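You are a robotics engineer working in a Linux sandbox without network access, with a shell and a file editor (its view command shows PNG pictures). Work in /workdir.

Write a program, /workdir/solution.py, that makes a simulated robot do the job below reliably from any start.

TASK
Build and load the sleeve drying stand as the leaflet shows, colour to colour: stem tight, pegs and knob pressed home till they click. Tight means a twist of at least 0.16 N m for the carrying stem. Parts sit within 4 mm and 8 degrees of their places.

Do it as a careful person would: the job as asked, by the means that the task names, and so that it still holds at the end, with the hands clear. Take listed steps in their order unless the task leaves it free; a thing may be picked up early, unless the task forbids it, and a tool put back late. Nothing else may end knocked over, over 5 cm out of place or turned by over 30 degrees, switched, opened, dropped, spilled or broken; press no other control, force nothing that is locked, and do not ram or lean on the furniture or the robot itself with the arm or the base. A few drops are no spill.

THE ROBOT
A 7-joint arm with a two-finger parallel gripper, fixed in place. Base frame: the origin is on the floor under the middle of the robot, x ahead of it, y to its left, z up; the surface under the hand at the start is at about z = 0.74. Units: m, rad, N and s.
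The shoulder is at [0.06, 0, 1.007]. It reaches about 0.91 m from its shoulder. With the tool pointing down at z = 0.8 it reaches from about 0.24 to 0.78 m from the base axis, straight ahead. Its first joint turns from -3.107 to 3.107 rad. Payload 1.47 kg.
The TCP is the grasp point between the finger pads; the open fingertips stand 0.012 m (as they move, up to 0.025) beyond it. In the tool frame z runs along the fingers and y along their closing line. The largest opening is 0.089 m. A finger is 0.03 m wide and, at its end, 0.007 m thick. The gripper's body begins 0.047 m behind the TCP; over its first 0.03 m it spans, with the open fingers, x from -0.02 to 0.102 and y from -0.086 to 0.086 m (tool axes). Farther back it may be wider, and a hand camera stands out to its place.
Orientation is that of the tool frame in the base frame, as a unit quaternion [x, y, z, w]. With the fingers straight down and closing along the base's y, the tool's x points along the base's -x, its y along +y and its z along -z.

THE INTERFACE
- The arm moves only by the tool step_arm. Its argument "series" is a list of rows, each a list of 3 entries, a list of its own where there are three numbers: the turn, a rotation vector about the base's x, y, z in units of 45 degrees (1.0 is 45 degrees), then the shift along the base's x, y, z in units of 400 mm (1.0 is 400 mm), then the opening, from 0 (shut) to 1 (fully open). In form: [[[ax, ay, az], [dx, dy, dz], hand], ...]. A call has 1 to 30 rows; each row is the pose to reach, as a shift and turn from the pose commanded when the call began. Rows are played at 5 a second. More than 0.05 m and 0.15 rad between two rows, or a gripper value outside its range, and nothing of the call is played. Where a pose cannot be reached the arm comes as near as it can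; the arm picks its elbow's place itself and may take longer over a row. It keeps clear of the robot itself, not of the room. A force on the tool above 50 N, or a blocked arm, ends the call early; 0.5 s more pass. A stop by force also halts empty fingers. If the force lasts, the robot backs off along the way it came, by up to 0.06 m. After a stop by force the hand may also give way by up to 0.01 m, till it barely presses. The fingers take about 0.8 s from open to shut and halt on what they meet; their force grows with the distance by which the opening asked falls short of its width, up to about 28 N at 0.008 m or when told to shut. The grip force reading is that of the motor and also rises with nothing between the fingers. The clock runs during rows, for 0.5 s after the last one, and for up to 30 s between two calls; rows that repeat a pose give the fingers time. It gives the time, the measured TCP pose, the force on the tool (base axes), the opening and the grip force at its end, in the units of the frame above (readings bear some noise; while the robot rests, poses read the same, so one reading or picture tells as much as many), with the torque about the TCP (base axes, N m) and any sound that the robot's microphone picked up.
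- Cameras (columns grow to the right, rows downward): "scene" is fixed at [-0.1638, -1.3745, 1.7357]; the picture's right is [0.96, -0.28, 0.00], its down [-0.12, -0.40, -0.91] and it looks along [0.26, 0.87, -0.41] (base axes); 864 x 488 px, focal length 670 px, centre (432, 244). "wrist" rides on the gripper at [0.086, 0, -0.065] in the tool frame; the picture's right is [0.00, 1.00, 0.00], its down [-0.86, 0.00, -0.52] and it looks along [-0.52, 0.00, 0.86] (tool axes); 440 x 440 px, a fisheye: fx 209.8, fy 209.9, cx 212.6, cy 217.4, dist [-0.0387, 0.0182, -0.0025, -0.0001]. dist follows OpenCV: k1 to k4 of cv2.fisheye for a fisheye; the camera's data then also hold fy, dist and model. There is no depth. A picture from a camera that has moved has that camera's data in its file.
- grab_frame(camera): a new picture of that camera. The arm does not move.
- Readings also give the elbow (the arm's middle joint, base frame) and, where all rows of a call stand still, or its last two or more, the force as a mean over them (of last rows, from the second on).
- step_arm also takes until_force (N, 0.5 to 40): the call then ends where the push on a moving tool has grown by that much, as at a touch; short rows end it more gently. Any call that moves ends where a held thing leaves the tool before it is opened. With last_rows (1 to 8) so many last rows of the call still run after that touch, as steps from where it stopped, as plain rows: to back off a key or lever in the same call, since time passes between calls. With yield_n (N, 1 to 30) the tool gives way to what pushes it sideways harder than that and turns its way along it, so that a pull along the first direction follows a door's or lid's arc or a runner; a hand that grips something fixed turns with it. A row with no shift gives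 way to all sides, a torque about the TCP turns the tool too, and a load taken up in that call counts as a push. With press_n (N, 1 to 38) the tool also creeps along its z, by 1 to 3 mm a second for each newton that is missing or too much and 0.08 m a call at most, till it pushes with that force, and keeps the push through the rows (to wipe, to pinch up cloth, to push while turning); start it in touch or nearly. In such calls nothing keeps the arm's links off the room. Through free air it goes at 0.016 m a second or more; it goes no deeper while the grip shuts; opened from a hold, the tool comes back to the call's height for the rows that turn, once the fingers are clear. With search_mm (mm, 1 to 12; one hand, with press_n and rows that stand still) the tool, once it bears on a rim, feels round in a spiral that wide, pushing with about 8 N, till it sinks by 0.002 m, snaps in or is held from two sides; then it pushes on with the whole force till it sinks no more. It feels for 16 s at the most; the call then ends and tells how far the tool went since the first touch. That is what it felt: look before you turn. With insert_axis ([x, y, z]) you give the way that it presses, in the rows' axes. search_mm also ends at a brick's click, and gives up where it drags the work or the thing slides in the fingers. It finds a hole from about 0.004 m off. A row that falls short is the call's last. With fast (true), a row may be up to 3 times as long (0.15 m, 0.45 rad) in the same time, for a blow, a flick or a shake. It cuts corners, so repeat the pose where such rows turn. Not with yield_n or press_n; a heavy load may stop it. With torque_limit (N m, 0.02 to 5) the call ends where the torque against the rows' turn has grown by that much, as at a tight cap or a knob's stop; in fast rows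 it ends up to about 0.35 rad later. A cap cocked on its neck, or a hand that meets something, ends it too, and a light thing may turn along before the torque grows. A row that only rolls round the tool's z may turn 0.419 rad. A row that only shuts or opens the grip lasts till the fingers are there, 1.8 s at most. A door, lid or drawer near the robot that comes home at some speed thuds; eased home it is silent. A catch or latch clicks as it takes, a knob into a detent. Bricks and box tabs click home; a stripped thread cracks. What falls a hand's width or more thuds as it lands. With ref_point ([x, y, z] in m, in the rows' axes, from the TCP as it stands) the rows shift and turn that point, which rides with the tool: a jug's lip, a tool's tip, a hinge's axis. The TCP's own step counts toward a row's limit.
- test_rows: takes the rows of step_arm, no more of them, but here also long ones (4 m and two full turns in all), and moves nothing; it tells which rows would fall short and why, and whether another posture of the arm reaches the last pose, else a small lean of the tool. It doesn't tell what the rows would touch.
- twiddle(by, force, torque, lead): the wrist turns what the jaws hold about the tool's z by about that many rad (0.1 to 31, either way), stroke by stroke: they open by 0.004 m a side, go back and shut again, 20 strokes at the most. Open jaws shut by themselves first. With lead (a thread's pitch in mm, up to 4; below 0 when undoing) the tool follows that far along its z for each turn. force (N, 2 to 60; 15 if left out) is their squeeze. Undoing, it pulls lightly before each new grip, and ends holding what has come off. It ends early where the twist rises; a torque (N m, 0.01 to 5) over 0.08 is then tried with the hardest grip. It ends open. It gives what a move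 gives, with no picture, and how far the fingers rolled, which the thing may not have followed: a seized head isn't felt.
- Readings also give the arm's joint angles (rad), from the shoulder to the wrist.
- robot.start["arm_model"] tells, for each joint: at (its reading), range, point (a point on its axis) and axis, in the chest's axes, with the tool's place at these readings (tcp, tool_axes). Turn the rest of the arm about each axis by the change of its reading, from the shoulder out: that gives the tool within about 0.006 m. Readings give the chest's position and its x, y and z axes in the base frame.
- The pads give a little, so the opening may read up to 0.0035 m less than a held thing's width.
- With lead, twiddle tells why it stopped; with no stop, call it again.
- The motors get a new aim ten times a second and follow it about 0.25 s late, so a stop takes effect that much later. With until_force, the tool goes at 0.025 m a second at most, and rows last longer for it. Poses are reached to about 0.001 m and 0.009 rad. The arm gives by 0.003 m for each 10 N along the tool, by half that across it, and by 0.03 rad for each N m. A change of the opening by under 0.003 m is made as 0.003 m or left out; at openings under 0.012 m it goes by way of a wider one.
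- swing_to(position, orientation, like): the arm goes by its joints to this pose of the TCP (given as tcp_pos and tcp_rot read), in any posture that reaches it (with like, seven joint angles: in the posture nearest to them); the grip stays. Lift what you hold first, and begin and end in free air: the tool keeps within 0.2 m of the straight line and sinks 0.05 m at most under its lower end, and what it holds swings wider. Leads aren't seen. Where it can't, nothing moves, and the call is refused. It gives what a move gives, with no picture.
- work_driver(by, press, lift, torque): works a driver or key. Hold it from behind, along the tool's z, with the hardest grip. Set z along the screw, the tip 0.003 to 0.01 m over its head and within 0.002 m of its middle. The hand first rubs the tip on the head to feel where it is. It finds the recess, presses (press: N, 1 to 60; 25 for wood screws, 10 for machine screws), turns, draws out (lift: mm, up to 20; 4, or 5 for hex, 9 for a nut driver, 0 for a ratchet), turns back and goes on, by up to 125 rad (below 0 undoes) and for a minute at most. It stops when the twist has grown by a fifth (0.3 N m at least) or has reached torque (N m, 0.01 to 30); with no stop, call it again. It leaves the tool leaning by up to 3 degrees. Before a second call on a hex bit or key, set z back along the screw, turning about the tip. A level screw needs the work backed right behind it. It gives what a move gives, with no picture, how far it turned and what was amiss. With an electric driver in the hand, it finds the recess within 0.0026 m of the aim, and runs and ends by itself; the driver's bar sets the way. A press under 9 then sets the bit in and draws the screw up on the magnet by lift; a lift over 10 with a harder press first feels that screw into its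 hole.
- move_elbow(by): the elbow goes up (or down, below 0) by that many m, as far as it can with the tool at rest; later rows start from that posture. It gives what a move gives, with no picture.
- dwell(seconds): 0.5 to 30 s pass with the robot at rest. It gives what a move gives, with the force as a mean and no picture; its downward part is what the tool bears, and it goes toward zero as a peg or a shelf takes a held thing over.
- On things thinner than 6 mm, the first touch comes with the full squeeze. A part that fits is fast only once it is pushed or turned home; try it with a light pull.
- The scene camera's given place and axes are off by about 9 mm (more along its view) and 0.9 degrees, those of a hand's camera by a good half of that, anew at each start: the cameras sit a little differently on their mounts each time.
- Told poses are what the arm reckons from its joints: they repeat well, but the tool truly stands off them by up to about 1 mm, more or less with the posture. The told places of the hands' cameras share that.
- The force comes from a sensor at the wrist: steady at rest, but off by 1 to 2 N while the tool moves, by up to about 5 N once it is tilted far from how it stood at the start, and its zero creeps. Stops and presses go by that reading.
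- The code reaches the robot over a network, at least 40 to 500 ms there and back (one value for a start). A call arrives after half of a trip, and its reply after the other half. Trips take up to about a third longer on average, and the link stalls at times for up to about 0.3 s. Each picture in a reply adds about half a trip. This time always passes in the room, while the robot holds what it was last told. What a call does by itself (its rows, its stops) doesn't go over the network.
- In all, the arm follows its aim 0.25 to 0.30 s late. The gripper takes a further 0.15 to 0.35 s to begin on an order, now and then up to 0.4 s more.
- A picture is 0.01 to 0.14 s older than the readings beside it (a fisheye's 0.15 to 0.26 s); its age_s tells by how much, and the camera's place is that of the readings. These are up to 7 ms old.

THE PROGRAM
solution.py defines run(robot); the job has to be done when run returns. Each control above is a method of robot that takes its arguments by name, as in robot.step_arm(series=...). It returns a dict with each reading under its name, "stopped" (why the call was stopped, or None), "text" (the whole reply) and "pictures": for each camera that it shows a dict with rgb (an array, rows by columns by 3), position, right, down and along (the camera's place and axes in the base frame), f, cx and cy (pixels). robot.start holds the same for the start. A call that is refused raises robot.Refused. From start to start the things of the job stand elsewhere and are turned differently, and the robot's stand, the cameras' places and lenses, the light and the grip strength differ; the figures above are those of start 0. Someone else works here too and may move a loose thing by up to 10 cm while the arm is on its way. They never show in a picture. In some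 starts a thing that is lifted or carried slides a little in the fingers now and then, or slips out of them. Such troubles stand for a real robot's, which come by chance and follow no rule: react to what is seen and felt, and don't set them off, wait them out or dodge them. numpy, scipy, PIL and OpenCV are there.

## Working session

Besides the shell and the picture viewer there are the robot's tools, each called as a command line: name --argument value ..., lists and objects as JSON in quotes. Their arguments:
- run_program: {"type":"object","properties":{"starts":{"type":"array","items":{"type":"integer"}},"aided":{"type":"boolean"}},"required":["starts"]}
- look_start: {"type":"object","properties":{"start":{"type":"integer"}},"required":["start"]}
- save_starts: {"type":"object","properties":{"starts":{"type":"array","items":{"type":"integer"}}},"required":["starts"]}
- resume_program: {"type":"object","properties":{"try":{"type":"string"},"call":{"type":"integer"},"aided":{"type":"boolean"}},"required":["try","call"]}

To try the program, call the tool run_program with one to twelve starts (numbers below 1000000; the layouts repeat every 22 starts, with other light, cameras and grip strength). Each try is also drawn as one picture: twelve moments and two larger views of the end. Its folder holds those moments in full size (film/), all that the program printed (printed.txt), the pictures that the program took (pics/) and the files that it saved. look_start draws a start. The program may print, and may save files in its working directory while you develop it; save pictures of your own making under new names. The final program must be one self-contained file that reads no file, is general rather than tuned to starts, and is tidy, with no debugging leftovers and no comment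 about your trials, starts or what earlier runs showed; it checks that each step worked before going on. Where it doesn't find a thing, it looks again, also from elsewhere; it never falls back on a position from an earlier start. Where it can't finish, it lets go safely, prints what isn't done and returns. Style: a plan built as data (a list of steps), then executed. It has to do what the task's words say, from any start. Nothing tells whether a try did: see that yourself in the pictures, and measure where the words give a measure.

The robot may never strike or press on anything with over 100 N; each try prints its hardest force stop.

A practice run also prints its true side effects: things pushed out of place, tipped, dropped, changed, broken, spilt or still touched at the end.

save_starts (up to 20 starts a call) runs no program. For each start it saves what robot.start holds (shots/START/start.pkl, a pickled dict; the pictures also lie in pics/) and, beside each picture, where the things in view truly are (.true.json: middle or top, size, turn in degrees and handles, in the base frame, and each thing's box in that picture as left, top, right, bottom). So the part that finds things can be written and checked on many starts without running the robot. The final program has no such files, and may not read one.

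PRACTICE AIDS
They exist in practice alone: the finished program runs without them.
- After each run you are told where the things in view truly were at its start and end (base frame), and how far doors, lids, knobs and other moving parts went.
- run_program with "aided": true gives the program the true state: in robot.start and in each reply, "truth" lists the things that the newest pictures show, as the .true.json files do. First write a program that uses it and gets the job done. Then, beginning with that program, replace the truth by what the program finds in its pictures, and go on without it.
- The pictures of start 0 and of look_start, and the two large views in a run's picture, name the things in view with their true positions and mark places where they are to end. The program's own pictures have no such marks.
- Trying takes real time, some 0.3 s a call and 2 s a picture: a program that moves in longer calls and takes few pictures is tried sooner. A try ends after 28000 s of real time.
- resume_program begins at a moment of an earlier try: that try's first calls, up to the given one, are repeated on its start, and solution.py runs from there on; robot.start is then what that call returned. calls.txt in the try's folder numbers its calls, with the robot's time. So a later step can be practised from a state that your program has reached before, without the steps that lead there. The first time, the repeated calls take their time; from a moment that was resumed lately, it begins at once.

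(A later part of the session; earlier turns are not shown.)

```bash
cd /workdir && cat src/a_geometry.py src/b_arm.py
```

```text
"""Builds and loads the sleeve drying stand.

The wrist camera surveys the work board and calibrates itself on the wood grain. Shape models
of the parts are fitted to its pictures. The leaflet's steps are listed as data and then
executed: each part is looked at again, picked with a collision-checked grip, measured in the
fingers, put on its seat, fastened and checked.
"""
from contextlib import suppress
from copy import copy
from dataclasses import dataclass, field
from functools import lru_cache
from itertools import chain, compress, permutations, product

import cv2
import numpy as np
from numpy.linalg import inv, norm
from scipy.ndimage import map_coordinates
from scipy.optimize import least_squares
from scipy.spatial.transform import Rotation

MM = 0.001
DEG = np.pi / 180
X, Y, Z = np.eye(3)
TABLE_Z = 0.74
DEBUG = False  # DEV


class Trouble(Exception):
    """An attempt did not work; the message tells why."""


class Refusal(Trouble):
    """The robot refused a call and did not move."""


# ------------------------------------------------------------------------------- geometry

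def unit(v):
    return v / (norm(v, axis=-1, keepdims=True) + 1e-12)


def pose(shift=(0, 0, 0), turn=(0, 0, 0)):
    """4 x 4 poses from shifts and rotation vectors."""
    shift, turn = np.broadcast_arrays(np.asarray(shift, float), np.asarray(turn, float))
    out = np.zeros(shift.shape[:-1] + (4, 4))
    matrices = Rotation.from_rotvec(turn.reshape(-1, 3).copy()).as_matrix()
    out[..., :3, :3] = matrices.reshape(shift.shape + (3,))
    out[..., :3, 3] = shift
    out[..., 3, 3] = 1
    return out


def spin(axis, angles):
    return pose(turn=np.multiply.outer(angles, axis))


def place_of(frame):
    return frame[..., :3, 3]


def axis_of(frame):
    return frame[..., :3, 2]


def apply(frame, points):
    return points @ np.swapaxes(frame[..., :3, :3], -1, -2) + frame[..., None, :3, 3]


def nudged(frame, shift=(0, 0, 0), turn=(0, 0, 0)):
    """The frame shifted, and turned about its own origin, both in the outer axes."""
    return pose(place_of(frame) + shift, turn) @ pose(-place_of(frame)) @ frame


def turn_between(start, end):
    return Rotation.from_matrix(end[..., :3, :3] @ np.swapaxes(start[..., :3, :3], -1, -2)).as_rotvec()


def angle_between(a, b):
    return np.arccos(np.clip((unit(a) * unit(b)).sum(-1), -1, 1))


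def lean_of(tools):
    return angle_between(axis_of(tools), -Z)


def steps(low, high, spacing):
    return np.linspace(low, high, int(np.ceil(abs(high - low) / spacing)) + 1)


def batches(rows, size):
    return np.array_split(rows, len(rows) // size + 1)


def grid(*axes):
    return np.stack(np.meshgrid(*axes, indexing="ij"), -1)


def circle(count):
    angles = np.arange(count) * 2 * np.pi / count
    return np.c_[np.cos(angles), np.sin(angles), np.zeros(count)]


@dataclass
class Solid:
    """A box, or a cylinder round its z axis, given by its middle and half sizes."""
    frame: np.ndarray
    half: np.ndarray
    round: bool = False

    def at(self, frame):
        return Solid(frame @ self.frame, self.half, self.round)

    def local(self, points):
        return (points - place_of(self.frame)) @ self.frame[:3, :3]

    def distance(self, points):
        x, y, z = np.moveaxis(np.abs(self.local(points)), -1, 0)
        if self.round:
            gaps = np.array([np.hypot(x, y) - self.half[0], z - self.half[2]])
        else:
            gaps = np.array([x - self.half[0], y - self.half[1], z - self.half[2]])
        return np.sqrt((np.maximum(gaps, 0) ** 2).sum(0)) + np.minimum(gaps.max(0), 0)

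    def hides(self, eye, points, grow):
        """Which sight lines from the eye to the points cross the solid, grown by so much."""
        start, half = self.local(eye), self.half + grow
        ray = self.local(points) - start + 1e-12
        ends = np.array([(-half - start) / ray, (half - start) / ray])
        enter, leave = ends.min(0), ends.max(0)
        if self.round:
            a, b = (ray[..., :2] ** 2).sum(-1), ray[..., :2] @ start[:2]
            root = np.sqrt(np.maximum(b * b - a * (start[:2] @ start[:2] - half[0] ** 2), 0))
            enter[..., :2], leave[..., :2] = ((-b - root) / a)[..., None], ((root - b) / a)[..., None]
        return np.maximum(enter.max(-1), 0) < np.minimum(leave.min(-1), 1)

    def skin(self, spacing):
        """Points spread over the surface."""
        cells = grid(*(steps(-1, 1, spacing / (half + 1e-9)) for half in self.half)).reshape(-1, 3)
        cells = cells[np.abs(cells).max(1) > 0.999]
        if self.round:
            cells[:, :2] = unit(cells[:, :2]) * np.abs(cells[:, :2]).max(1, keepdims=True)
        return apply(self.frame, cells * self.half)


def box(x, y, z):
    """A box from its spans in mm."""
    low, high = np.sort([x, y, z]).T * MM
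    return Solid(pose((low + high) / 2), (high - low) / 2)


def drum(radius, low, high, x=0, y=0):
    """An upright cylinder from measures in mm."""
    solid = box((x - radius, x + radius), (y - radius, y + radius), (low, high))
    solid.round = True
    return solid


def clearance(solids, points):
    """Each point's distance to the nearest solid; exact up to 5 cm."""
    flat = points.reshape(-1, 3)
    low, high = flat.min(0, initial=9) - 0.05, flat.max(0, initial=-9) + 0.05
    nearest = np.full(points.shape[:-1], 0.05)
    for solid in solids:
        reach = np.abs(solid.frame[:3, :3]) @ solid.half
        if (place_of(solid.frame) + reach > low).all() and (place_of(solid.frame) - reach < high).all():
            nearest = np.minimum(nearest, solid.distance(points))
    return nearest


# ------------------------------------------------------------------------------- the robot

FULL_OPENING = 0.0889
POINTING_DOWN = spin(Y, np.pi)
GAZE = np.array([-np.sin(20 * DEG), 0, np.cos(20 * DEG)])    # middle of the wrist camera's free view
EYE = np.array([0.086, 0, -0.065])
HAND_BODY = [box((-23, 25), (-52, 52), (-80, -46)), box((-37, 37), (-52, 52), (-150, -80)),
             box((-55, -33), (-25, 25), (-115, -77))]
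CAMERA_BODY = [box((80, 110), (-15, 15), (-93, -61)), box((37, 95), (-7, 7), (-125, -85))]


def fingertip(width):
    """How far the fingertips stand beyond the TCP; they swing on 55 mm links."""
    return np.sqrt(0.055 ** 2 - (width / 2 - 0.009) ** 2) - 0.03004


def fingers(width):
    """Solids in the tool frame, two of each: fingertips, fingers, inner links and outer links."""
    y, z = width / 2 / MM, fingertip(width) / MM
    shapes = [(15, (y, y + 8), (z - 6, z)), (15, (y, y + 14), (z - 43, z - 6)),
              (17, (y + 4, y + 24), (-70, z - 43)), (11, (y + 24, 55 + 0.72 * y), (-75, z - 53))]
    return [box((-x, x), np.multiply(span, side), length) for x, span, length in shapes for side in (1, -1)]


@lru_cache
def hand_skin(width):
    """Points on the hand, each with the gap that it should keep."""
    solids = fingers(width) + HAND_BODY + CAMERA_BODY
    spacing = [7, 7, 9, 9] + [14] * (len(solids) - 4)
    gaps = [0, 0, 0, 0, 2, 2, 2, 2, 2, 4] + [7] * (len(solids) - 10)
    clouds = [solid.skin(s * MM) for solid, s in zip(solids, spacing)]
    return np.vstack(clouds), np.repeat(gaps, [len(cloud) for cloud in clouds]) * MM


class Kinematics:
    def __init__(self, start):
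        model, chest = start["arm_model"], np.array(start["chest position"])
        self.zero = np.array(model["at"])
        self.low, self.high = np.array(model["range"]).T + [[0.2], [-0.2]]
        self.points = np.array(model["point"]) + chest
        self.axes = unit(np.array(model["axis"]))
        self.tool = pose(np.array(model["tcp"]) + chest,
                         Rotation.from_matrix(np.transpose(model["tool_axes"])).as_rotvec())
        self.shoulder = self.points[0]

    def forward(self, joints):
        """Tool poses, and each joint's place and axis, for rows of joint angles."""
        frame, places, axes = np.tile(np.eye(4), (len(joints), 1, 1)), [], []
        for point, axis, angles in zip(self.points, self.axes, (joints - self.zero).T):
            places.append(frame[:, :3, :3] @ point + place_of(frame))
            axes.append(frame[:, :3, :3] @ axis)
            frame = frame @ pose(point, np.outer(angles, axis)) @ pose(-point)
        return frame @ self.tool, np.stack(places, 1), np.stack(axes, 1)

    def solve(self, tools, joints=None):
        """Joint angles for tool poses, elbow up unless started elsewhere, and which are reached."""
        if joints is None:
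            wrist = place_of(tools) - 0.25 * axis_of(tools) - self.shoulder
            joints = np.tile([0, 0.2, 0, 1.7, 0, 1.2, 0], (len(tools), 1))
            joints[:, 0] = np.arctan2(wrist[:, 1], wrist[:, 0])
            rest = inv(self.forward(joints)[0]) @ tools
            joints[:, 6] = np.arctan2(rest[:, 1, 0] - rest[:, 0, 1], rest[:, 0, 0] + rest[:, 1, 1])
        for _ in range(30):
            now, places, axes = self.forward(joints)
            error = np.hstack([place_of(tools) - place_of(now), 0.3 * turn_between(now, tools)])
            if np.abs(error).max() < 0.1 * MM:
                break
            rates = np.concatenate([np.cross(axes, place_of(now)[:, None] - places), 0.3 * axes], 2)
            damped = np.swapaxes(rates, 1, 2) @ rates + 1e-4 * np.eye(6)
            change = (rates @ np.linalg.solve(damped, error[..., None]))[..., 0]
            change /= np.maximum(1, np.abs(change).max(1, keepdims=True) / 0.3)
            joints = np.clip(joints + change, self.low, self.high)
        return joints, (norm(error, axis=1) < 0.5 * MM) & (joints[:, 3] > 0.45)

    def arm_clearance(self, solids, joints):
        """Gap between the solids and the wrist and forearm."""
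        tools, places, _ = self.forward(joints)
        flange = place_of(tools) - 0.19 * axis_of(tools)
        shares = np.linspace(0, 1, 6)[:, None, None]
        line = [a + shares * (b - a) for a, b in ((flange, places[:, 5]), (places[:, 5], places[:, 3]))]
        grown = [Solid(s.frame, s.half + 0.06, s.round) for s in solids]
        return clearance(grown, np.vstack(line)).min(0)


class Arm:
    """Moves the robot and keeps its newest readings."""

    def __init__(self, robot):
        self.robot = robot
        self.kinematics = Kinematics(robot.start)
        self.reading = robot.start
        self.aim = self.tool    # the pose last commanded; rows count from it
        self.opening = 1.0
        self.clicked = False

    @property
    def tool(self):
        return pose(self.reading["tcp_pos"], Rotation.from_quat(self.reading["tcp_rot"]).as_rotvec())

    @property
    def joints(self):
        return np.array(self.reading["joint angles"])

    @property
    def width(self):
        return max(self.reading["grip_width"], 0)

    def expect(self, aim):
        near = norm(place_of(aim) - place_of(self.tool)) < 2.5 * MM and norm(turn_between(aim, self.tool)) < 1.5 * DEG
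        self.aim = aim if near else self.tool

    def call(self, control, aim=None, **arguments):
        """Calls a control that ends at the aim, if that is known; returns why it stopped, or None."""
        try:
            self.reading = getattr(self.robot, control)(**arguments)
        except self.robot.Refused as refusal:
            raise Refusal(f"{control} was refused: {refusal}") from None
        self.clicked |= any(word in str(self.reading.get("heard")) for word in ("snap", "click"))
        self.expect(self.tool if aim is None or self.reading["stopped"] else aim)
        return self.reading["stopped"]

    def play(self, turns, shifts, **options):
        series = [[(turn / (45 * DEG)).tolist(), (shift / 0.4).tolist(), self.opening]
                  for turn, shift in zip(turns, shifts)]
        return self.call("step_arm", nudged(self.aim, shifts[-1], turns[-1]), series=series, **options)

    def move(self, goal, stride=0.03):
        """A straight move, eased at both ends."""
        shift, turn = place_of(goal) - place_of(self.aim), turn_between(self.aim, goal)
        count = int(min(30, max(norm(shift) / stride, norm(turn) / 0.09) + 2))
        shares = (1 - np.cos(np.linspace(0, np.pi, count + 1)[1:, None])) / 2
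        return self.play(shares * turn, shares * shift)

    def feel(self, shift, force, stride=0.004, **options):
        """Goes slowly by the shift; tells whether a push of that force ended it."""
        count = int(min(30, norm(shift) / stride + 1))
        start, shares = self.aim, np.linspace(0, 1, count + 1)[1:, None]
        stopped = self.play(np.zeros((count, 3)), shares * shift, until_force=force, **options)
        if "row's line" in str(stopped):
            self.expect(nudged(start, unit(shift) * (unit(shift) @ (place_of(self.tool) - place_of(start)))))
        return bool(stopped)

    def stand(self, rows, **options):
        return self.play(np.zeros((rows, 3)), np.zeros((rows, 3)), **options)

    def set_opening(self, width):
        self.opening = float(np.clip(width / FULL_OPENING, 0, 1))
        self.stand(1)
        self.stand(2)

    def swing(self, goal, joints):
        return self.call("swing_to", goal, position=place_of(goal).tolist(), like=joints.tolist(),
                         orientation=Rotation.from_matrix(goal[:3, :3]).as_quat().tolist())

    def picture(self):
        self.call("dwell", self.aim, seconds=0.5)
        return self.robot.grab_frame(camera="wrist")["pictures"]["wrist"]


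def viewpoints(target, bearing, slant, distance):
    """Tool poses from which the camera sees the target, from that bearing and slant."""
    turned = spin(Z, bearing - np.pi) @ spin(Y, 20 * DEG - slant) @ POINTING_DOWN
    return pose(target) @ turned @ pose(-EYE - np.multiply.outer(distance, GAZE))
```

```bash
cd /workdir && cat src/c_camera.py src/d_shapes.py
```

```text
# ------------------------------------------------------------------------------- pictures

@dataclass
class Lens:
    """What has been learnt about the wrist camera: turn, shift, focal length, middle, bend."""
    errors: np.ndarray = field(default_factory=lambda: np.zeros(10))
    balance: np.ndarray = field(default_factory=lambda: np.ones(3, np.float32))


class View:
    """A wrist picture with the geometry of the camera."""

    def __init__(self, picture, lens, tool, width, load=()):
        self.picture, self.lens, self.tool, self.heed = picture, lens, tool, 1
        self.rgb = cv2.GaussianBlur(picture["rgb"].astype(np.float32), (0, 0), 0.6)
        self.told = pose(picture["position"])
        self.told[:3, :3] = np.transpose([picture[name] for name in ("right", "down", "along")])
        self.adjust()
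        rows, columns = self.rgb.shape[:2]
        rays = self.rays(grid(np.arange(0, rows, 2.0), np.arange(0, columns, 2.0))[..., ::-1])
        blocked = rays @ axis_of(self.frame) < np.cos(60 * DEG)
        for solid, grow in [(s, 2 * MM) for s in fingers(width) + list(load)] + [(HAND_BODY[0], 5 * MM)]:
            blocked |= solid.at(tool).hides(self.eye, self.eye + rays, grow)
        self.free = cv2.resize(np.float32(~blocked), (columns, rows))

    def adjust(self):
        """Takes over the newest calibration."""
        errors, told = self.lens.errors, self.picture
        self.frame = self.told @ pose(errors[3:6], errors[:3])
        self.eye = place_of(self.frame)
        self.focal = np.array([told["f"], told["fy"]]) * (1 + errors[6])
        self.middle = np.array([told["cx"], told["cy"]]) + errors[7:9]
        self.bend = np.r_[np.add(told["dist"], [errors[9], 0, 0, 0])[::-1], 1]
        self.maps = {}

    def project(self, points):
        local = (points - self.eye) @ self.frame[:3, :3]
        across = np.sqrt(local[..., 0] ** 2 + local[..., 1] ** 2) + 1e-12
        angle = np.arctan2(across, local[..., 2])
        scale = angle * np.polyval(self.bend, angle ** 2) / across
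        return self.middle + self.focal * local[..., :2] * scale[..., None]

    def rays(self, pixels):
        flat = (pixels - self.middle) / self.focal
        angle = radius = norm(flat, axis=-1, keepdims=True)
        for _ in range(5):
            angle = radius / np.polyval(self.bend, angle ** 2)
        return np.concatenate([unit(flat) * np.sin(angle), np.cos(angle)], -1) @ self.frame[:3, :3].T

    def on_level(self, pixels, height):
        rays = self.rays(pixels)
        return self.eye + rays * (height - self.eye[2]) / rays[..., 2:]

    def news_since(self, earlier):
        """A copy that heeds only the colours that have changed since an earlier view from this place."""
        rays = self.rays(grid(*map(np.arange, self.free.shape))[..., ::-1])
        now, before = np.log(self.rgb + 12), np.log(read(earlier.rgb, earlier.project(self.eye + 0.35 * rays)) + 12)
        before += np.median((now - before)[self.free > 0.9], 0)
        near = np.ones((3, 3))
        change = np.maximum(now - cv2.dilate(before, near), cv2.erode(before, near) - now).max(-1)
        news = copy(self)
        news.heed, news.maps = cv2.dilate(np.clip(cv2.blur(change, (3, 3)) / 0.06 - 0.5, 0, 1), np.ones((5, 5))), {}
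        return news

    def likeness(self, colour):
        """For each pixel, from 0 to 1, how well it matches the named colour."""
        if colour not in self.maps:
            self.maps = {colour: likeness(self.rgb * self.lens.balance, colour) * self.heed}
        return self.maps[colour]

    def hint(self, colour):
        """The likeness; for greys, only where it stands out from its surroundings."""
        if colour not in GREYS:
            return self.likeness(colour)
        around = cv2.medianBlur(self.picture["rgb"], 41).astype(np.float32)
        contrast = np.abs(np.log((self.rgb + 6) / (around + 6))).max(-1)
        return self.likeness(colour) * np.clip(contrast / 0.12 - 0.6, 0, 1)


def read(image, pixels, method=cv2.INTER_LINEAR):
    """The image's values at these pixel places; 0 outside it."""
    flat = pixels.reshape(-1, 2).astype(np.float32)
    block = np.resize(flat, (len(flat) // 256 + 1, 256, 2))
    values = cv2.remap(image, block, None, method).reshape((-1,) + image.shape[2:])
    return values[:len(flat)].reshape(pixels.shape[:-1] + image.shape[2:])


BOARD_RGB = np.array([150, 119, 82])
# Colours as ranges of: redness, log(red / green); warmth, log(green / blue);
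# light, log(brightness / the board's); and depth, green - blue.
COLOURS = {
    "wood": dict(redness=(0.10, 0.36), warmth=(0.20, 0.62), light=(-0.9, 0.8)),
    "yellow": dict(redness=(0.0, 0.38), warmth=(0.33, 9), depth=(62, 999)),
    "green": dict(redness=(-0.6, 0.04), warmth=(0.14, 0.85), light=(-1.2, 9), depth=(0, 80)),
    "blue": dict(redness=(-0.9, -0.02), warmth=(-0.7, 0.02), light=(-1.0, 9)),
    "pink": dict(redness=(0.2, 0.75), warmth=(-0.4, 0.14), light=(-1.2, 9)),
    "red": dict(redness=(0.62, 9), warmth=(0.0, 1.5), light=(-1.5, 9)),
    "pale": dict(redness=(-0.03, 0.19), warmth=(-0.04, 0.28), light=(-0.45, 9)),
    "dark": dict(redness=(-0.3, 0.2), warmth=(-0.3, 0.28), light=(-9, -0.2)),
    "steel": dict(redness=(-0.2, 0.4), warmth=(-0.2, 0.9), light=(-9, -0.12)),
    "shine": dict(redness=(-0.05, 0.17), warmth=(-0.06, 0.24), light=(-0.5, 9)),     # along lying steel
}
GREYS = ("pale", "steel", "shine")


def likeness(rgb, colour):
    red, green, blue = np.moveaxis(rgb + 6, -1, 0)
    measures = dict(redness=(np.log(red / green), 0.08), warmth=(np.log(green / blue), 0.12),
                    light=(np.log((rgb.max(-1) + 6) / 156), 0.25), depth=(green - blue, 20))
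    inside = [np.minimum(measures[name][0] - low, high - measures[name][0]) / measures[name][1]
              for name, (low, high) in COLOURS[colour].items()]
    return np.clip(0.5 + np.min(inside, 0), 0, 1).astype(np.float32)


def colours_at(views, points):
    """The middle colour that the views show at each point, and where any of them sees it."""
    pixels = [view.project(points) for view in views]
    seen = np.array([read(view.free, at) > 0.9 for view, at in zip(views, pixels)])
    colours = np.array([read(view.rgb, at) for view, at in zip(views, pixels)])
    colours[~seen] = 999
    middle = (np.maximum(seen.sum(0), 1) - 1) // 2
    median = np.take_along_axis(np.sort(colours, 0), middle[None, ..., None], 0)[0]
    return median * views[0].lens.balance, seen.any(0)


def find_rectangle(points, evidence, size, border):
    """The level rectangle with most evidence inside and least round it, and its score up to 1."""
    spacing = norm(points[1, 0] - points[0, 0])
    count = int((norm(size) / 2 + border) / spacing)
    offsets = grid(*[np.arange(-count, count + 1) * spacing] * 2)
    best = (None, -np.inf)
    for yaw in np.arange(-90, 90, 2) * DEG:
        beyond = (np.abs(offsets @ spin(Z, yaw)[:2, :2]) - np.divide(size, 2)).max(-1)
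        inner, outer = beyond < 0, (beyond >= 0) & (beyond < border)
        kernel = np.float32(inner / inner.sum() - outer / outer.sum())
        scores = cv2.filter2D(np.float32(evidence), -1, kernel, borderType=cv2.BORDER_CONSTANT)
        if scores.max() > best[1]:
            best = (pose(points.reshape(-1, 3)[scores.argmax()], yaw * Z), scores.max())
    return best


def find_board(views):
    points = grid(steps(0.1, 1.0, 0.01), steps(-0.8, 0.8, 0.01), [TABLE_Z + 0.009])[:, :, 0]
    colours, seen = colours_at(views, points)
    return find_rectangle(points, (likeness(colours, "wood") - 0.5) * seen, (0.34, 0.8), 0.035)


def grain(view, points):
    """The picture's fine pattern as it falls on these points, and where that is bare wood."""
    at = view.project(points)
    wood = cv2.morphologyEx(view.likeness("wood"), cv2.MORPH_CLOSE, np.ones((7, 7))) * view.free
    usable = (read(wood, at) > 0.5) & (norm(points - view.eye, axis=-1) < 0.42)
    level = read(np.log(view.rgb.mean(2) + 10), at, cv2.INTER_CUBIC)
    pattern = cv2.GaussianBlur(level, (0, 0), 1.2) - cv2.GaussianBlur(level, (0, 0), 3.6)
    return pattern, cv2.erode(np.uint8(usable), np.ones((9, 9)))


def grain_matches(views, board, reach, size=40):
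    """Patches of wood grain seen twice: view and pixel of each sighting, and the match's weight."""
    points = grid(steps(-0.18, 0.18, MM), steps(-0.41, 0.41, MM), [0])[:, :, 0] @ board[:3, :3].T + place_of(board)
    patterns, usable = zip(*(grain(view, points) for view in views))
    for i, j in product(*(range(reach, n - size - reach, size * 2 // 3) for n in points.shape[:2])):
        patch = np.s_[i:i + size, j:j + size]
        middle = points[patch].mean((0, 1))
        seeing = sorted((k for k in range(len(views)) if usable[k][patch].all()),
                        key=lambda k: norm(views[k].eye - middle))
        for k in seeing[1:]:
            scores = cv2.matchTemplate(patterns[k][i - reach:i + size + reach, j - reach:j + size + reach],
                                       patterns[seeing[0]][patch], cv2.TM_CCOEFF_NORMED)
            a, b = np.unravel_index(scores.argmax(), scores.shape)
            if scores[a, b] < 0.55 or min(a, b) == 0 or max(a, b) == 2 * reach:
                continue
            peak = scores[a - 1:a + 2, b - 1:b + 2].astype(float)
            slope = np.array([peak[2, 1] - peak[0, 1], peak[1, 2] - peak[1, 0]]) / 2
            skew = (peak[0, 2] + peak[2, 0] - peak[0, 0] - peak[2, 2]) / 4
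            sharpness = np.array([[2 * peak[1, 1] - peak[0, 1] - peak[2, 1], skew],
                                  [skew, 2 * peak[1, 1] - peak[1, 0] - peak[1, 2]]])
            if np.linalg.eigvalsh(sharpness)[0] > 0.005:
                offset = np.array([a, b]) - reach + np.linalg.solve(sharpness, slope)
                yield ((seeing[0], k),
                       (views[seeing[0]].project(middle), views[k].project(middle + board[:3, :2] @ offset * MM)),
                       np.linalg.cholesky(sharpness / 0.15).T @ board[:2, :2].T)


def calibrate(views, board):
    """Adjusts the lens till the views agree on the wood grain; returns the board at its true height."""
    lens, rough = views[0].lens, board
    colours, seen = colours_at(views, apply(board, box((-130, 130), (-350, 350), (0, 0)).skin(0.02)))
    lens.balance = np.float32(lens.balance * BOARD_RGB / np.median(colours[seen], 0))
    spread = np.array([0.01] * 3 + [0.005] * 3 + [0.02, 3, 3, 0.02, 0.005])

    def adopt(values):
        lens.errors = values[:10] * spread[:10]
        for view in views:
            view.adjust()
        return nudged(rough, Z * values[10] * spread[10])

    def disagreement(values):
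        height, spots = place_of(adopt(values))[2], np.zeros(pixels.shape)
        for k, view in enumerate(views):
            spots[pairs == k] = view.on_level(pixels[pairs == k], height)[:, :2]
        return np.r_[(weights @ (spots[:, 0] - spots[:, 1])[..., None]).ravel() / (0.2 * MM), values]

    values = np.zeros(11)
    for reach in (12, 4):
        matches = list(grain_matches(views, adopt(values), reach))
        if len(matches) < 30:
            raise Trouble("the board's grain is too faint to check the camera on")
        pairs, pixels, weights = map(np.array, zip(*matches))
        values = least_squares(disagreement, values, loss="soft_l1").x
    return adopt(values)


# ------------------------------------------------------------------------------- shapes

def turned_edges(profile, x=0, y=0):
    """Edges of a turned shape, from (radius, height) corners in mm, counted up the outside.

    Each row is a point, the normals of the two faces that meet there, and whether the edge
    shows as a crease; otherwise it shows only as an outline.
    """
    corners = np.array(profile, float)
    runs = unit(np.diff(corners, axis=0))
    rows = []
    for (radius, height), before, after in zip(corners[1:], runs, runs[1:]):
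        if before[0] * after[1] > before[1] * after[0]:
            out = circle(int(12 + radius))
            faces = [out * run[1] - Z * run[0] for run in (before, after)]
            rows.append(np.c_[(out * radius + [x, y, height]) * MM, faces[0], faces[1], np.ones(len(out))])
    return np.vstack(rows)


def square_edges(half_x, half_y, heights, outward=1, spacing=8):
    """Edges of a rectangular wall, in the same form; heights holds (height, up or down)."""
    rows = []
    for (height, facing), side, (out, run) in product(heights, (1, -1), ((X, Y), (Y, X))):
        half = np.array([half_x, half_y, 0])
        points = side * out * half + np.outer(steps(4 - run @ half, run @ half - 4, spacing), run) + Z * height
        rows.append(np.c_[points * MM, np.tile(np.r_[side * outward * out, facing * Z, 1], (len(points), 1))])
    return np.vstack(rows)


def outline_only(edges):
    return edges * np.r_[np.ones(9), 0]


@dataclass(eq=False)
class Shape:
    """What the camera and the hand need to know of a thing. Its origin is the middle of its base."""
    solids: list
    edges: np.ndarray
    drums: tuple = ()       # (radius, from, to) in mm of the round walls on its axis

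    def at(self, frame):
        return [solid.at(frame) for solid in self.solids]

    def skin(self, spacing=6 * MM):
        return np.vstack([solid.skin(spacing) for solid in self.solids])

    @property
    def middle(self):
        return Z * max((top for _, _, top in self.drums), default=0) * MM / 2

    @property
    def radius(self):
        return max(self.drums)[0] * MM

    def facing(self, eye):
        """Points on the edges that face an eye at this place, and the edges' directions."""
        points, first, second, crease = np.split(self.edges, [3, 6, 9], axis=1)
        fronts = sum((((eye - points) * face).sum(1) > 0).astype(int) for face in (first, second))
        shown = (fronts == 1) | ((fronts == 2) & (crease[:, 0] > 0))
        found = [(points[shown], unit(np.cross(first, second))[shown])]
        for (radius, low, high), side in product(self.drums, (1, -1)):
            if high - low > 8 and norm(eye[:2]) > radius * MM:
                bearing = np.arctan2(eye[1], eye[0]) + side * np.arccos(radius * MM / norm(eye[:2]))
                line = (np.outer(steps(low + 3, high - 3, 5), Z) + spin(Z, bearing)[:3, 0] * radius) * MM
                found.append((line, np.tile(Z, (len(line), 1))))
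        return map(np.vstack, zip(*found))


def turned_shape(profile, drums):
    return Shape([drum(*measures) for measures in drums], turned_edges(profile), drums)


SOCKETS = [(36, 58), (36, -58), (-36, 58), (-36, -58)]
PLATE_HOLES = [(7, x, y) for x, y in SOCKETS] + [(4.5, x, y) for x in (-44, -22, 22, 44) for y in (-26, 26)]
SPIGOTS = [(75, -170), (10, -290), (-60, -180), (-100, -300), (115, -340)]

BOARD = Shape(
    [box((-170, 170), (-400, 400), (-9, 0))] + [drum(*size, *at) for at in SPIGOTS for size in ((20, 0, 3), (6, 3, 15))],
    square_edges(170, 400, [(0, 1)], spacing=20))
FOOT = Shape(
    [box((-72, 72), (-100, 100), (0, 16)), drum(4, 16, 54)] + [drum(11.5, 16, 22, *at) for at in SOCKETS],
    np.vstack([square_edges(72, 100, [(16, 1), (0, -1)]), square_edges(69, 97, [(16, 1)], outward=-1)]
              + [turned_edges([(11.5, 9), (11.5, 22), (6.3, 22), (6.3, 9)], *at) for at in SOCKETS]))
PLATE = Shape(
    [box((-56, 56), (-84, 84), (0, 4)), drum(14, 4, 20)],
    np.vstack([outline_only(square_edges(56, 84, [(4, 1), (0, -1)])),
               turned_edges([(14, 4), (14, 20), (5, 20), (5, 4)])]
              + [outline_only(turned_edges([(r + 1, 4), (r, 4), (r, 0), (r + 1, 0)], x, y))
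                 for r, x, y in PLATE_HOLES]),
    ((14, 4, 20),))
STEM = turned_shape([(0, 0), (9, 0), (9, 75), (13.3, 75), (13.3, 99), (4, 99), (4, 110), (0, 110)],
                    ((9, 0, 75), (13.3, 75, 99), (4, 99, 110)))
KNOB = turned_shape([(0, 0), (10.5, 0), (10.5, 16), (18, 16), (18, 25.6), (13, 31), (0, 31)],
                    ((10.5, 0, 16), (18, 16, 25.6), (13.5, 25.6, 31)))
PEG = turned_shape([(0, 0), (6, 0), (6, 115), (0, 115)], ((6, 0, 115),))
COLLAR = turned_shape([(7, 5), (7, 0), (19, 0), (19, 10), (7, 10), (7, 5)], ((19, 0, 10),))
SLEEVE = turned_shape([(7.2, 9), (7.2, 0), (17.8, 0), (20, 2.2), (20, 97.8), (17.8, 100), (7.2, 100), (7.2, 9)],
                      ((20, 0, 100),))


# ------------------------------------------------------------------------------- measuring

def in_sight(view, points, solids, grow):
    seen = read(view.free, view.project(points)) > 0.9
    for solid in solids:
        seen &= ~solid.hides(view.eye, points, grow)
    return seen


def edge_hits(view, shape, frame, blockers, reach):
    """Looks across the shape's edges for those in the picture.

    Gives the edge points in the shape's frame, the pixels found, the edges' normals in the
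    picture, and for which points an edge was found.
    """
    local, runs = shape.facing(apply(inv(frame), view.eye[None])[0])
    points = apply(frame, local)
    seen = in_sight(view, points, shape.at(frame), -0.8 * MM) & in_sight(view, points, blockers, -0.5 * MM)
    local, points, runs = local[seen], points[seen], runs[seen] @ frame[:3, :3].T
    pixels = view.project(points)
    along = unit(view.project(points + 0.1 * MM * runs) - pixels)
    normals = along[:, ::-1] * [1, -1]
    offsets = np.arange(-reach - 1, reach + 1.01, 0.5)
    across = pixels[:, None] + offsets[:, None] * normals[:, None]
    colours = np.sqrt(sum(read(view.rgb, across + k * along[:, None]) for k in (-1, 0, 1)) / 3 + 4)
    change = norm(colours[:, 2:] - colours[:, :-2], axis=2)
    left, centre, right = change[:, :-2], change[:, 1:-1], change[:, 2:]
    peaks = (centre >= left) & (centre > right) & (centre > 0.3)
    merit = peaks * np.sqrt(centre) * np.exp(-0.5 * (offsets[2:-2] / reach) ** 2)
    best = (np.arange(len(merit)), merit.argmax(1))
    fraction = (left - right)[best] / np.minimum((left + right - 2 * centre)[best], -1e-9) / 4
    return local, pixels + (offsets[2:-2][best[1]] + fraction)[:, None] * normals, normals, peaks[best]


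def fit(views, shape, frame, leeway, blockers=(), reaches=(4, 3, 2, 1.5, 1.5), axes=None):
    """Moves the shape till its edges lie on those in the pictures.

    Leeway is how far it may well be off, in mm and degrees along and round the axes of the given
    frame. A turned shape's girth is left a little free, since it tells the distance badly.
    Returns the frame, the share of the edges in sight that agree, and their number.
    """
    leeway = np.multiply(leeway, [MM] * 3 + [DEG] * 3)
    axes = pose(apply(frame, shape.middle[None])[0]) if axes is None else axes
    girth = 0.4 * MM / shape.radius * np.array([1, 1, 0]) * (shape is not PLATE) if shape.drums else 0 * Z

    def moved(values):
        return axes @ pose(values[..., :3] * leeway[:3], values[..., 3:6] * leeway[3:]) @ inv(axes) @ frame

    values, trials = np.zeros(7), np.vstack([np.zeros(7), 1e-3 * np.eye(7)])
    for reach in reaches:
        misses, total = [], 0
        for view in views:
            local, pixels, normals, found = edge_hits(view, shape, moved(values), blockers, reach)
            points = apply(moved(values + trials), local * (1 + (values + trials)[:, 6:, None] * girth))
            misses.append(((view.project(points) - pixels) * normals).sum(2)[:, found])
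            total += len(found)
        misses = np.hstack(misses)
        rates, change = (misses[1:] - misses[0]) / 1e-3, np.zeros(7)
        for _ in range(5):
            left = misses[0] + change @ rates
            weights = 1 / (1 + (left / (0.25 * reach)) ** 2) / (0.3 ** 2 * (1 + total / len(views) / 30))
            change = -np.linalg.solve((rates * weights) @ rates.T + np.eye(7), (rates * weights) @ misses[0] + values)
        values = values + change
    return moved(values), (np.abs(misses[0] + change @ rates) < 0.8).sum() / (total + 3), total


def nearest(views, point, count):
    """The closest views that have the point in their free field."""
    seeing = [view for view in views
              if read(view.free, view.project(point[None]))[0] > 0.9 and norm(view.eye - point) < 0.6]
    return sorted(seeing, key=lambda view: norm(view.eye - point))[:count]


def silhouette(shape, frames, eye):
    """For each pose, points on the shape's outline, the ways out from them, and which lie on either side."""
    if shape is PLATE:
        rim = square_edges(56, 84, [(2, 1)], spacing=30)
        out = rim[:, 3:6] @ np.swapaxes(frames[:, :3, :3], 1, 2)
        return apply(frames, rim[:, :3]), out, np.c_[rim[:, 3] != 0, rim[:, 4] != 0]
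    middles, axes = apply(frames, shape.middle[None]), axis_of(frames)[:, None]
    rings = np.array([(radius, z) for radius, *ends in shape.drums for z in ends])
    walls = [(radius, z) for radius, low, high in shape.drums for z in steps(low, high, 20)[1:-1]] * 2
    ways = np.vstack([circle(10), np.repeat([Y, -Y], len(walls) // 2, axis=0)])
    sight = unit(middles - eye)
    side = unit(np.cross(axes, sight))
    out = ways[:, :1] * np.cross(sight, side) + ways[:, 1:2] * side
    rise = (out * axes).sum(-1, keepdims=True)
    rims = rings[(np.sqrt(np.abs(1 - rise ** 2)) * rings[:, 0] + rise * rings[:, 1]).argmax(-1)] * MM
    rims[:, 10:] = np.reshape(walls, (-1, 2)) * MM
    edge = place_of(frames)[:, None] + rims[..., :1] * unit(out - rise * axes) + rims[..., 1:] * axes
    return edge, out, np.c_[ways[:, 1] > -0.1, ways[:, 1] < 0.1]


def outline_score(views, shape, colour, frames, blockers=(), depth=3 * MM):
    """From 0 to 1 for each pose of a shape: its colour lies just inside the outline, and not outside."""
    total, weight = 0, 0
    if colour == "steel" and abs(axis_of(frames[0])[2]) < 0.7:
        colour, depth = "shine", max(depth, 5.5 * MM)
    for view in views:
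        edge, out, sides = silhouette(shape, frames, view.eye)
        step = max(depth, 2.2 * norm(place_of(frames[0]) - view.eye) / view.focal[0])
        inside = edge - min(step, 0.7 * shape.radius) * out
        inner, outer = view.project(inside), view.project(edge + step * out)
        seen = np.minimum(read(view.free, inner), read(view.free, outer))
        for solid in blockers:
            seen *= ~solid.hides(view.eye, inside, 0)
        contrast = np.abs(np.log((read(view.rgb, inner) + 6) / (read(view.rgb, outer) + 6))).max(-1)
        differs = np.clip(contrast / 0.2 - 0.2, 0, 1)
        if colour not in GREYS:
            differs = np.maximum(0.5 * differs, 1 - read(view.likeness(colour), outer))
        halves = (seen * read(view.likeness(colour), inner) * differs) @ sides / (seen @ sides + 0.01)
        total += np.sqrt(halves.prod(1)) * seen.mean(1)
        weight += seen.mean(1)
    return total / np.maximum(weight, 0.3 * len(views))


def frame_along(shape, middle, axis):
    return pose(middle, unit(np.cross(Z, axis) + 1e-9 * X) * angle_between(Z, axis)) @ pose(-shape.middle)


def end_for_end(shape, frames):
    return frames @ pose(2 * shape.middle, np.pi * X)


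def climb(views, shape, colour, frame, blockers):
    """Improves a rough pose by random trials; returns its frame and outline score."""
    random = np.random.default_rng(0)
    count, size = 120, norm(shape.skin() - shape.middle, axis=1).max()
    tumbles = random.normal(0, 2, (600 * (shape is KNOB), 3))      # a blob gives no hint of its axis
    frames = frame @ pose(shape.middle, np.vstack([0 * Z, tumbles]))
    for spread in np.array([14, 14, 10, 10, 7, 7, 5] * (shape is PLATE) + [6, 4, 3, 2, 1.3]) * MM:
        shifts, turns = random.normal(0, spread, (2, count, 3))
        changes = pose(shifts * [0.7, 0.7, max(0.7, 0.2 * shape.middle[2] / shape.radius)], turns / size)
        frames = np.vstack([frames, frames[random.integers(len(frames), size=count)] @ changes])
        depth = max(min(3 * MM, 1 * MM + spread), 0.7 * spread)
        scores = outline_score(views, shape, colour, frames @ pose(-shape.middle), blockers, depth)
        frames = frames[np.argsort(-scores)[:8]]
    return frames[0] @ pose(-shape.middle), scores.max()


def colour_votes(views, colour, cells):
    """For each cell of a grid, the share of the views that see this colour there."""
    votes, seen = np.zeros((2,) + cells.shape[:-1], np.float32)
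    for view in views:
        hint = view.hint(colour)
        for k, layer in enumerate(cells):
            at = view.project(layer)
            weight = read(view.free, at) * (norm(layer - view.eye, axis=-1) < 0.55)
            votes[k] += weight * read(hint, at)
            seen[k] += weight
    return votes / (np.maximum(seen, 2) + 0.3)


def sightings(views, shape, colour, low, high, blockers):
    """Rough poses of a turned shape of this colour within a box, upright ones first."""
    random = np.random.default_rng(0)
    spacing = np.clip(0.3 * shape.radius, 4 * MM, 6 * MM)
    cells = grid(*(np.arange(a, b, spacing, dtype=np.float32) for a, b in zip(low, high)))
    votes = colour_votes(views, colour, cells)
    votes[votes > 0.2] *= clearance(blockers, cells[votes > 0.2]) > 0
    chance = (votes[votes > 0.2] - 0.2).astype(float) ** 2
    if not len(chance):
        return

    def merit_of(middles, axes):
        side = unit(np.cross(axes, Z + 1e-3 * X))
        ways = np.array([side, np.cross(axes, side), -side, -np.cross(axes, side)])

        def vote(height, radius):
            points = middles + axes * (height * MM - shape.middle[2]) + ways * radius * MM
            return map_coordinates(votes, np.moveaxis((points - low) / spacing, -1, 0), order=1).mean(0)

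        rings = [(radius, z) for radius, *ends in shape.drums for z in steps(*ends, 25)]
        merit = sum(vote(z, 0.4 * radius) - vote(z, radius + 9) for radius, z in rings) / len(rings)
        return merit - 0.2 * vote(2 * shape.middle[2] / MM + 12, 0)

    for wobble, count in ((0, 4 * (colour != "shine")), (1, 8 * (colour != "steel"))):
        middles = cells[votes > 0.2][random.choice(len(chance), 15000 + 15000 * wobble, p=chance / chance.sum())]
        axes = unit(1e-6 * Z + wobble * random.normal(size=middles.shape) * [1, 1, 0.5])
        merit = merit_of(middles, axes)
        for spread in (1, 0.6, 0.3):
            keep = np.argsort(-merit)[:len(merit) // 8]
            slides, shifts, turns = random.normal(0, spread, (3, 4, len(keep), 3))
            new_middles = np.vstack(middles[keep] + 0.4 * shape.middle[2] * slides[..., :1] * axes[keep] + spacing * shifts)
            new_axes = np.vstack(unit(axes[keep] + 0.2 * wobble * turns))
            middles, axes = np.vstack([middles[keep], new_middles]), np.vstack([axes[keep], new_axes])
            merit = np.r_[merit[keep], merit_of(new_middles, new_axes)]
        for _ in range(count):
            best = merit.argmax()
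            if merit[best] > 0.08:
                frame = frame_along(shape, middles[best], axes[best])
                merit[clearance(shape.at(frame), middles) < 0.012] = 0
                yield frame
```

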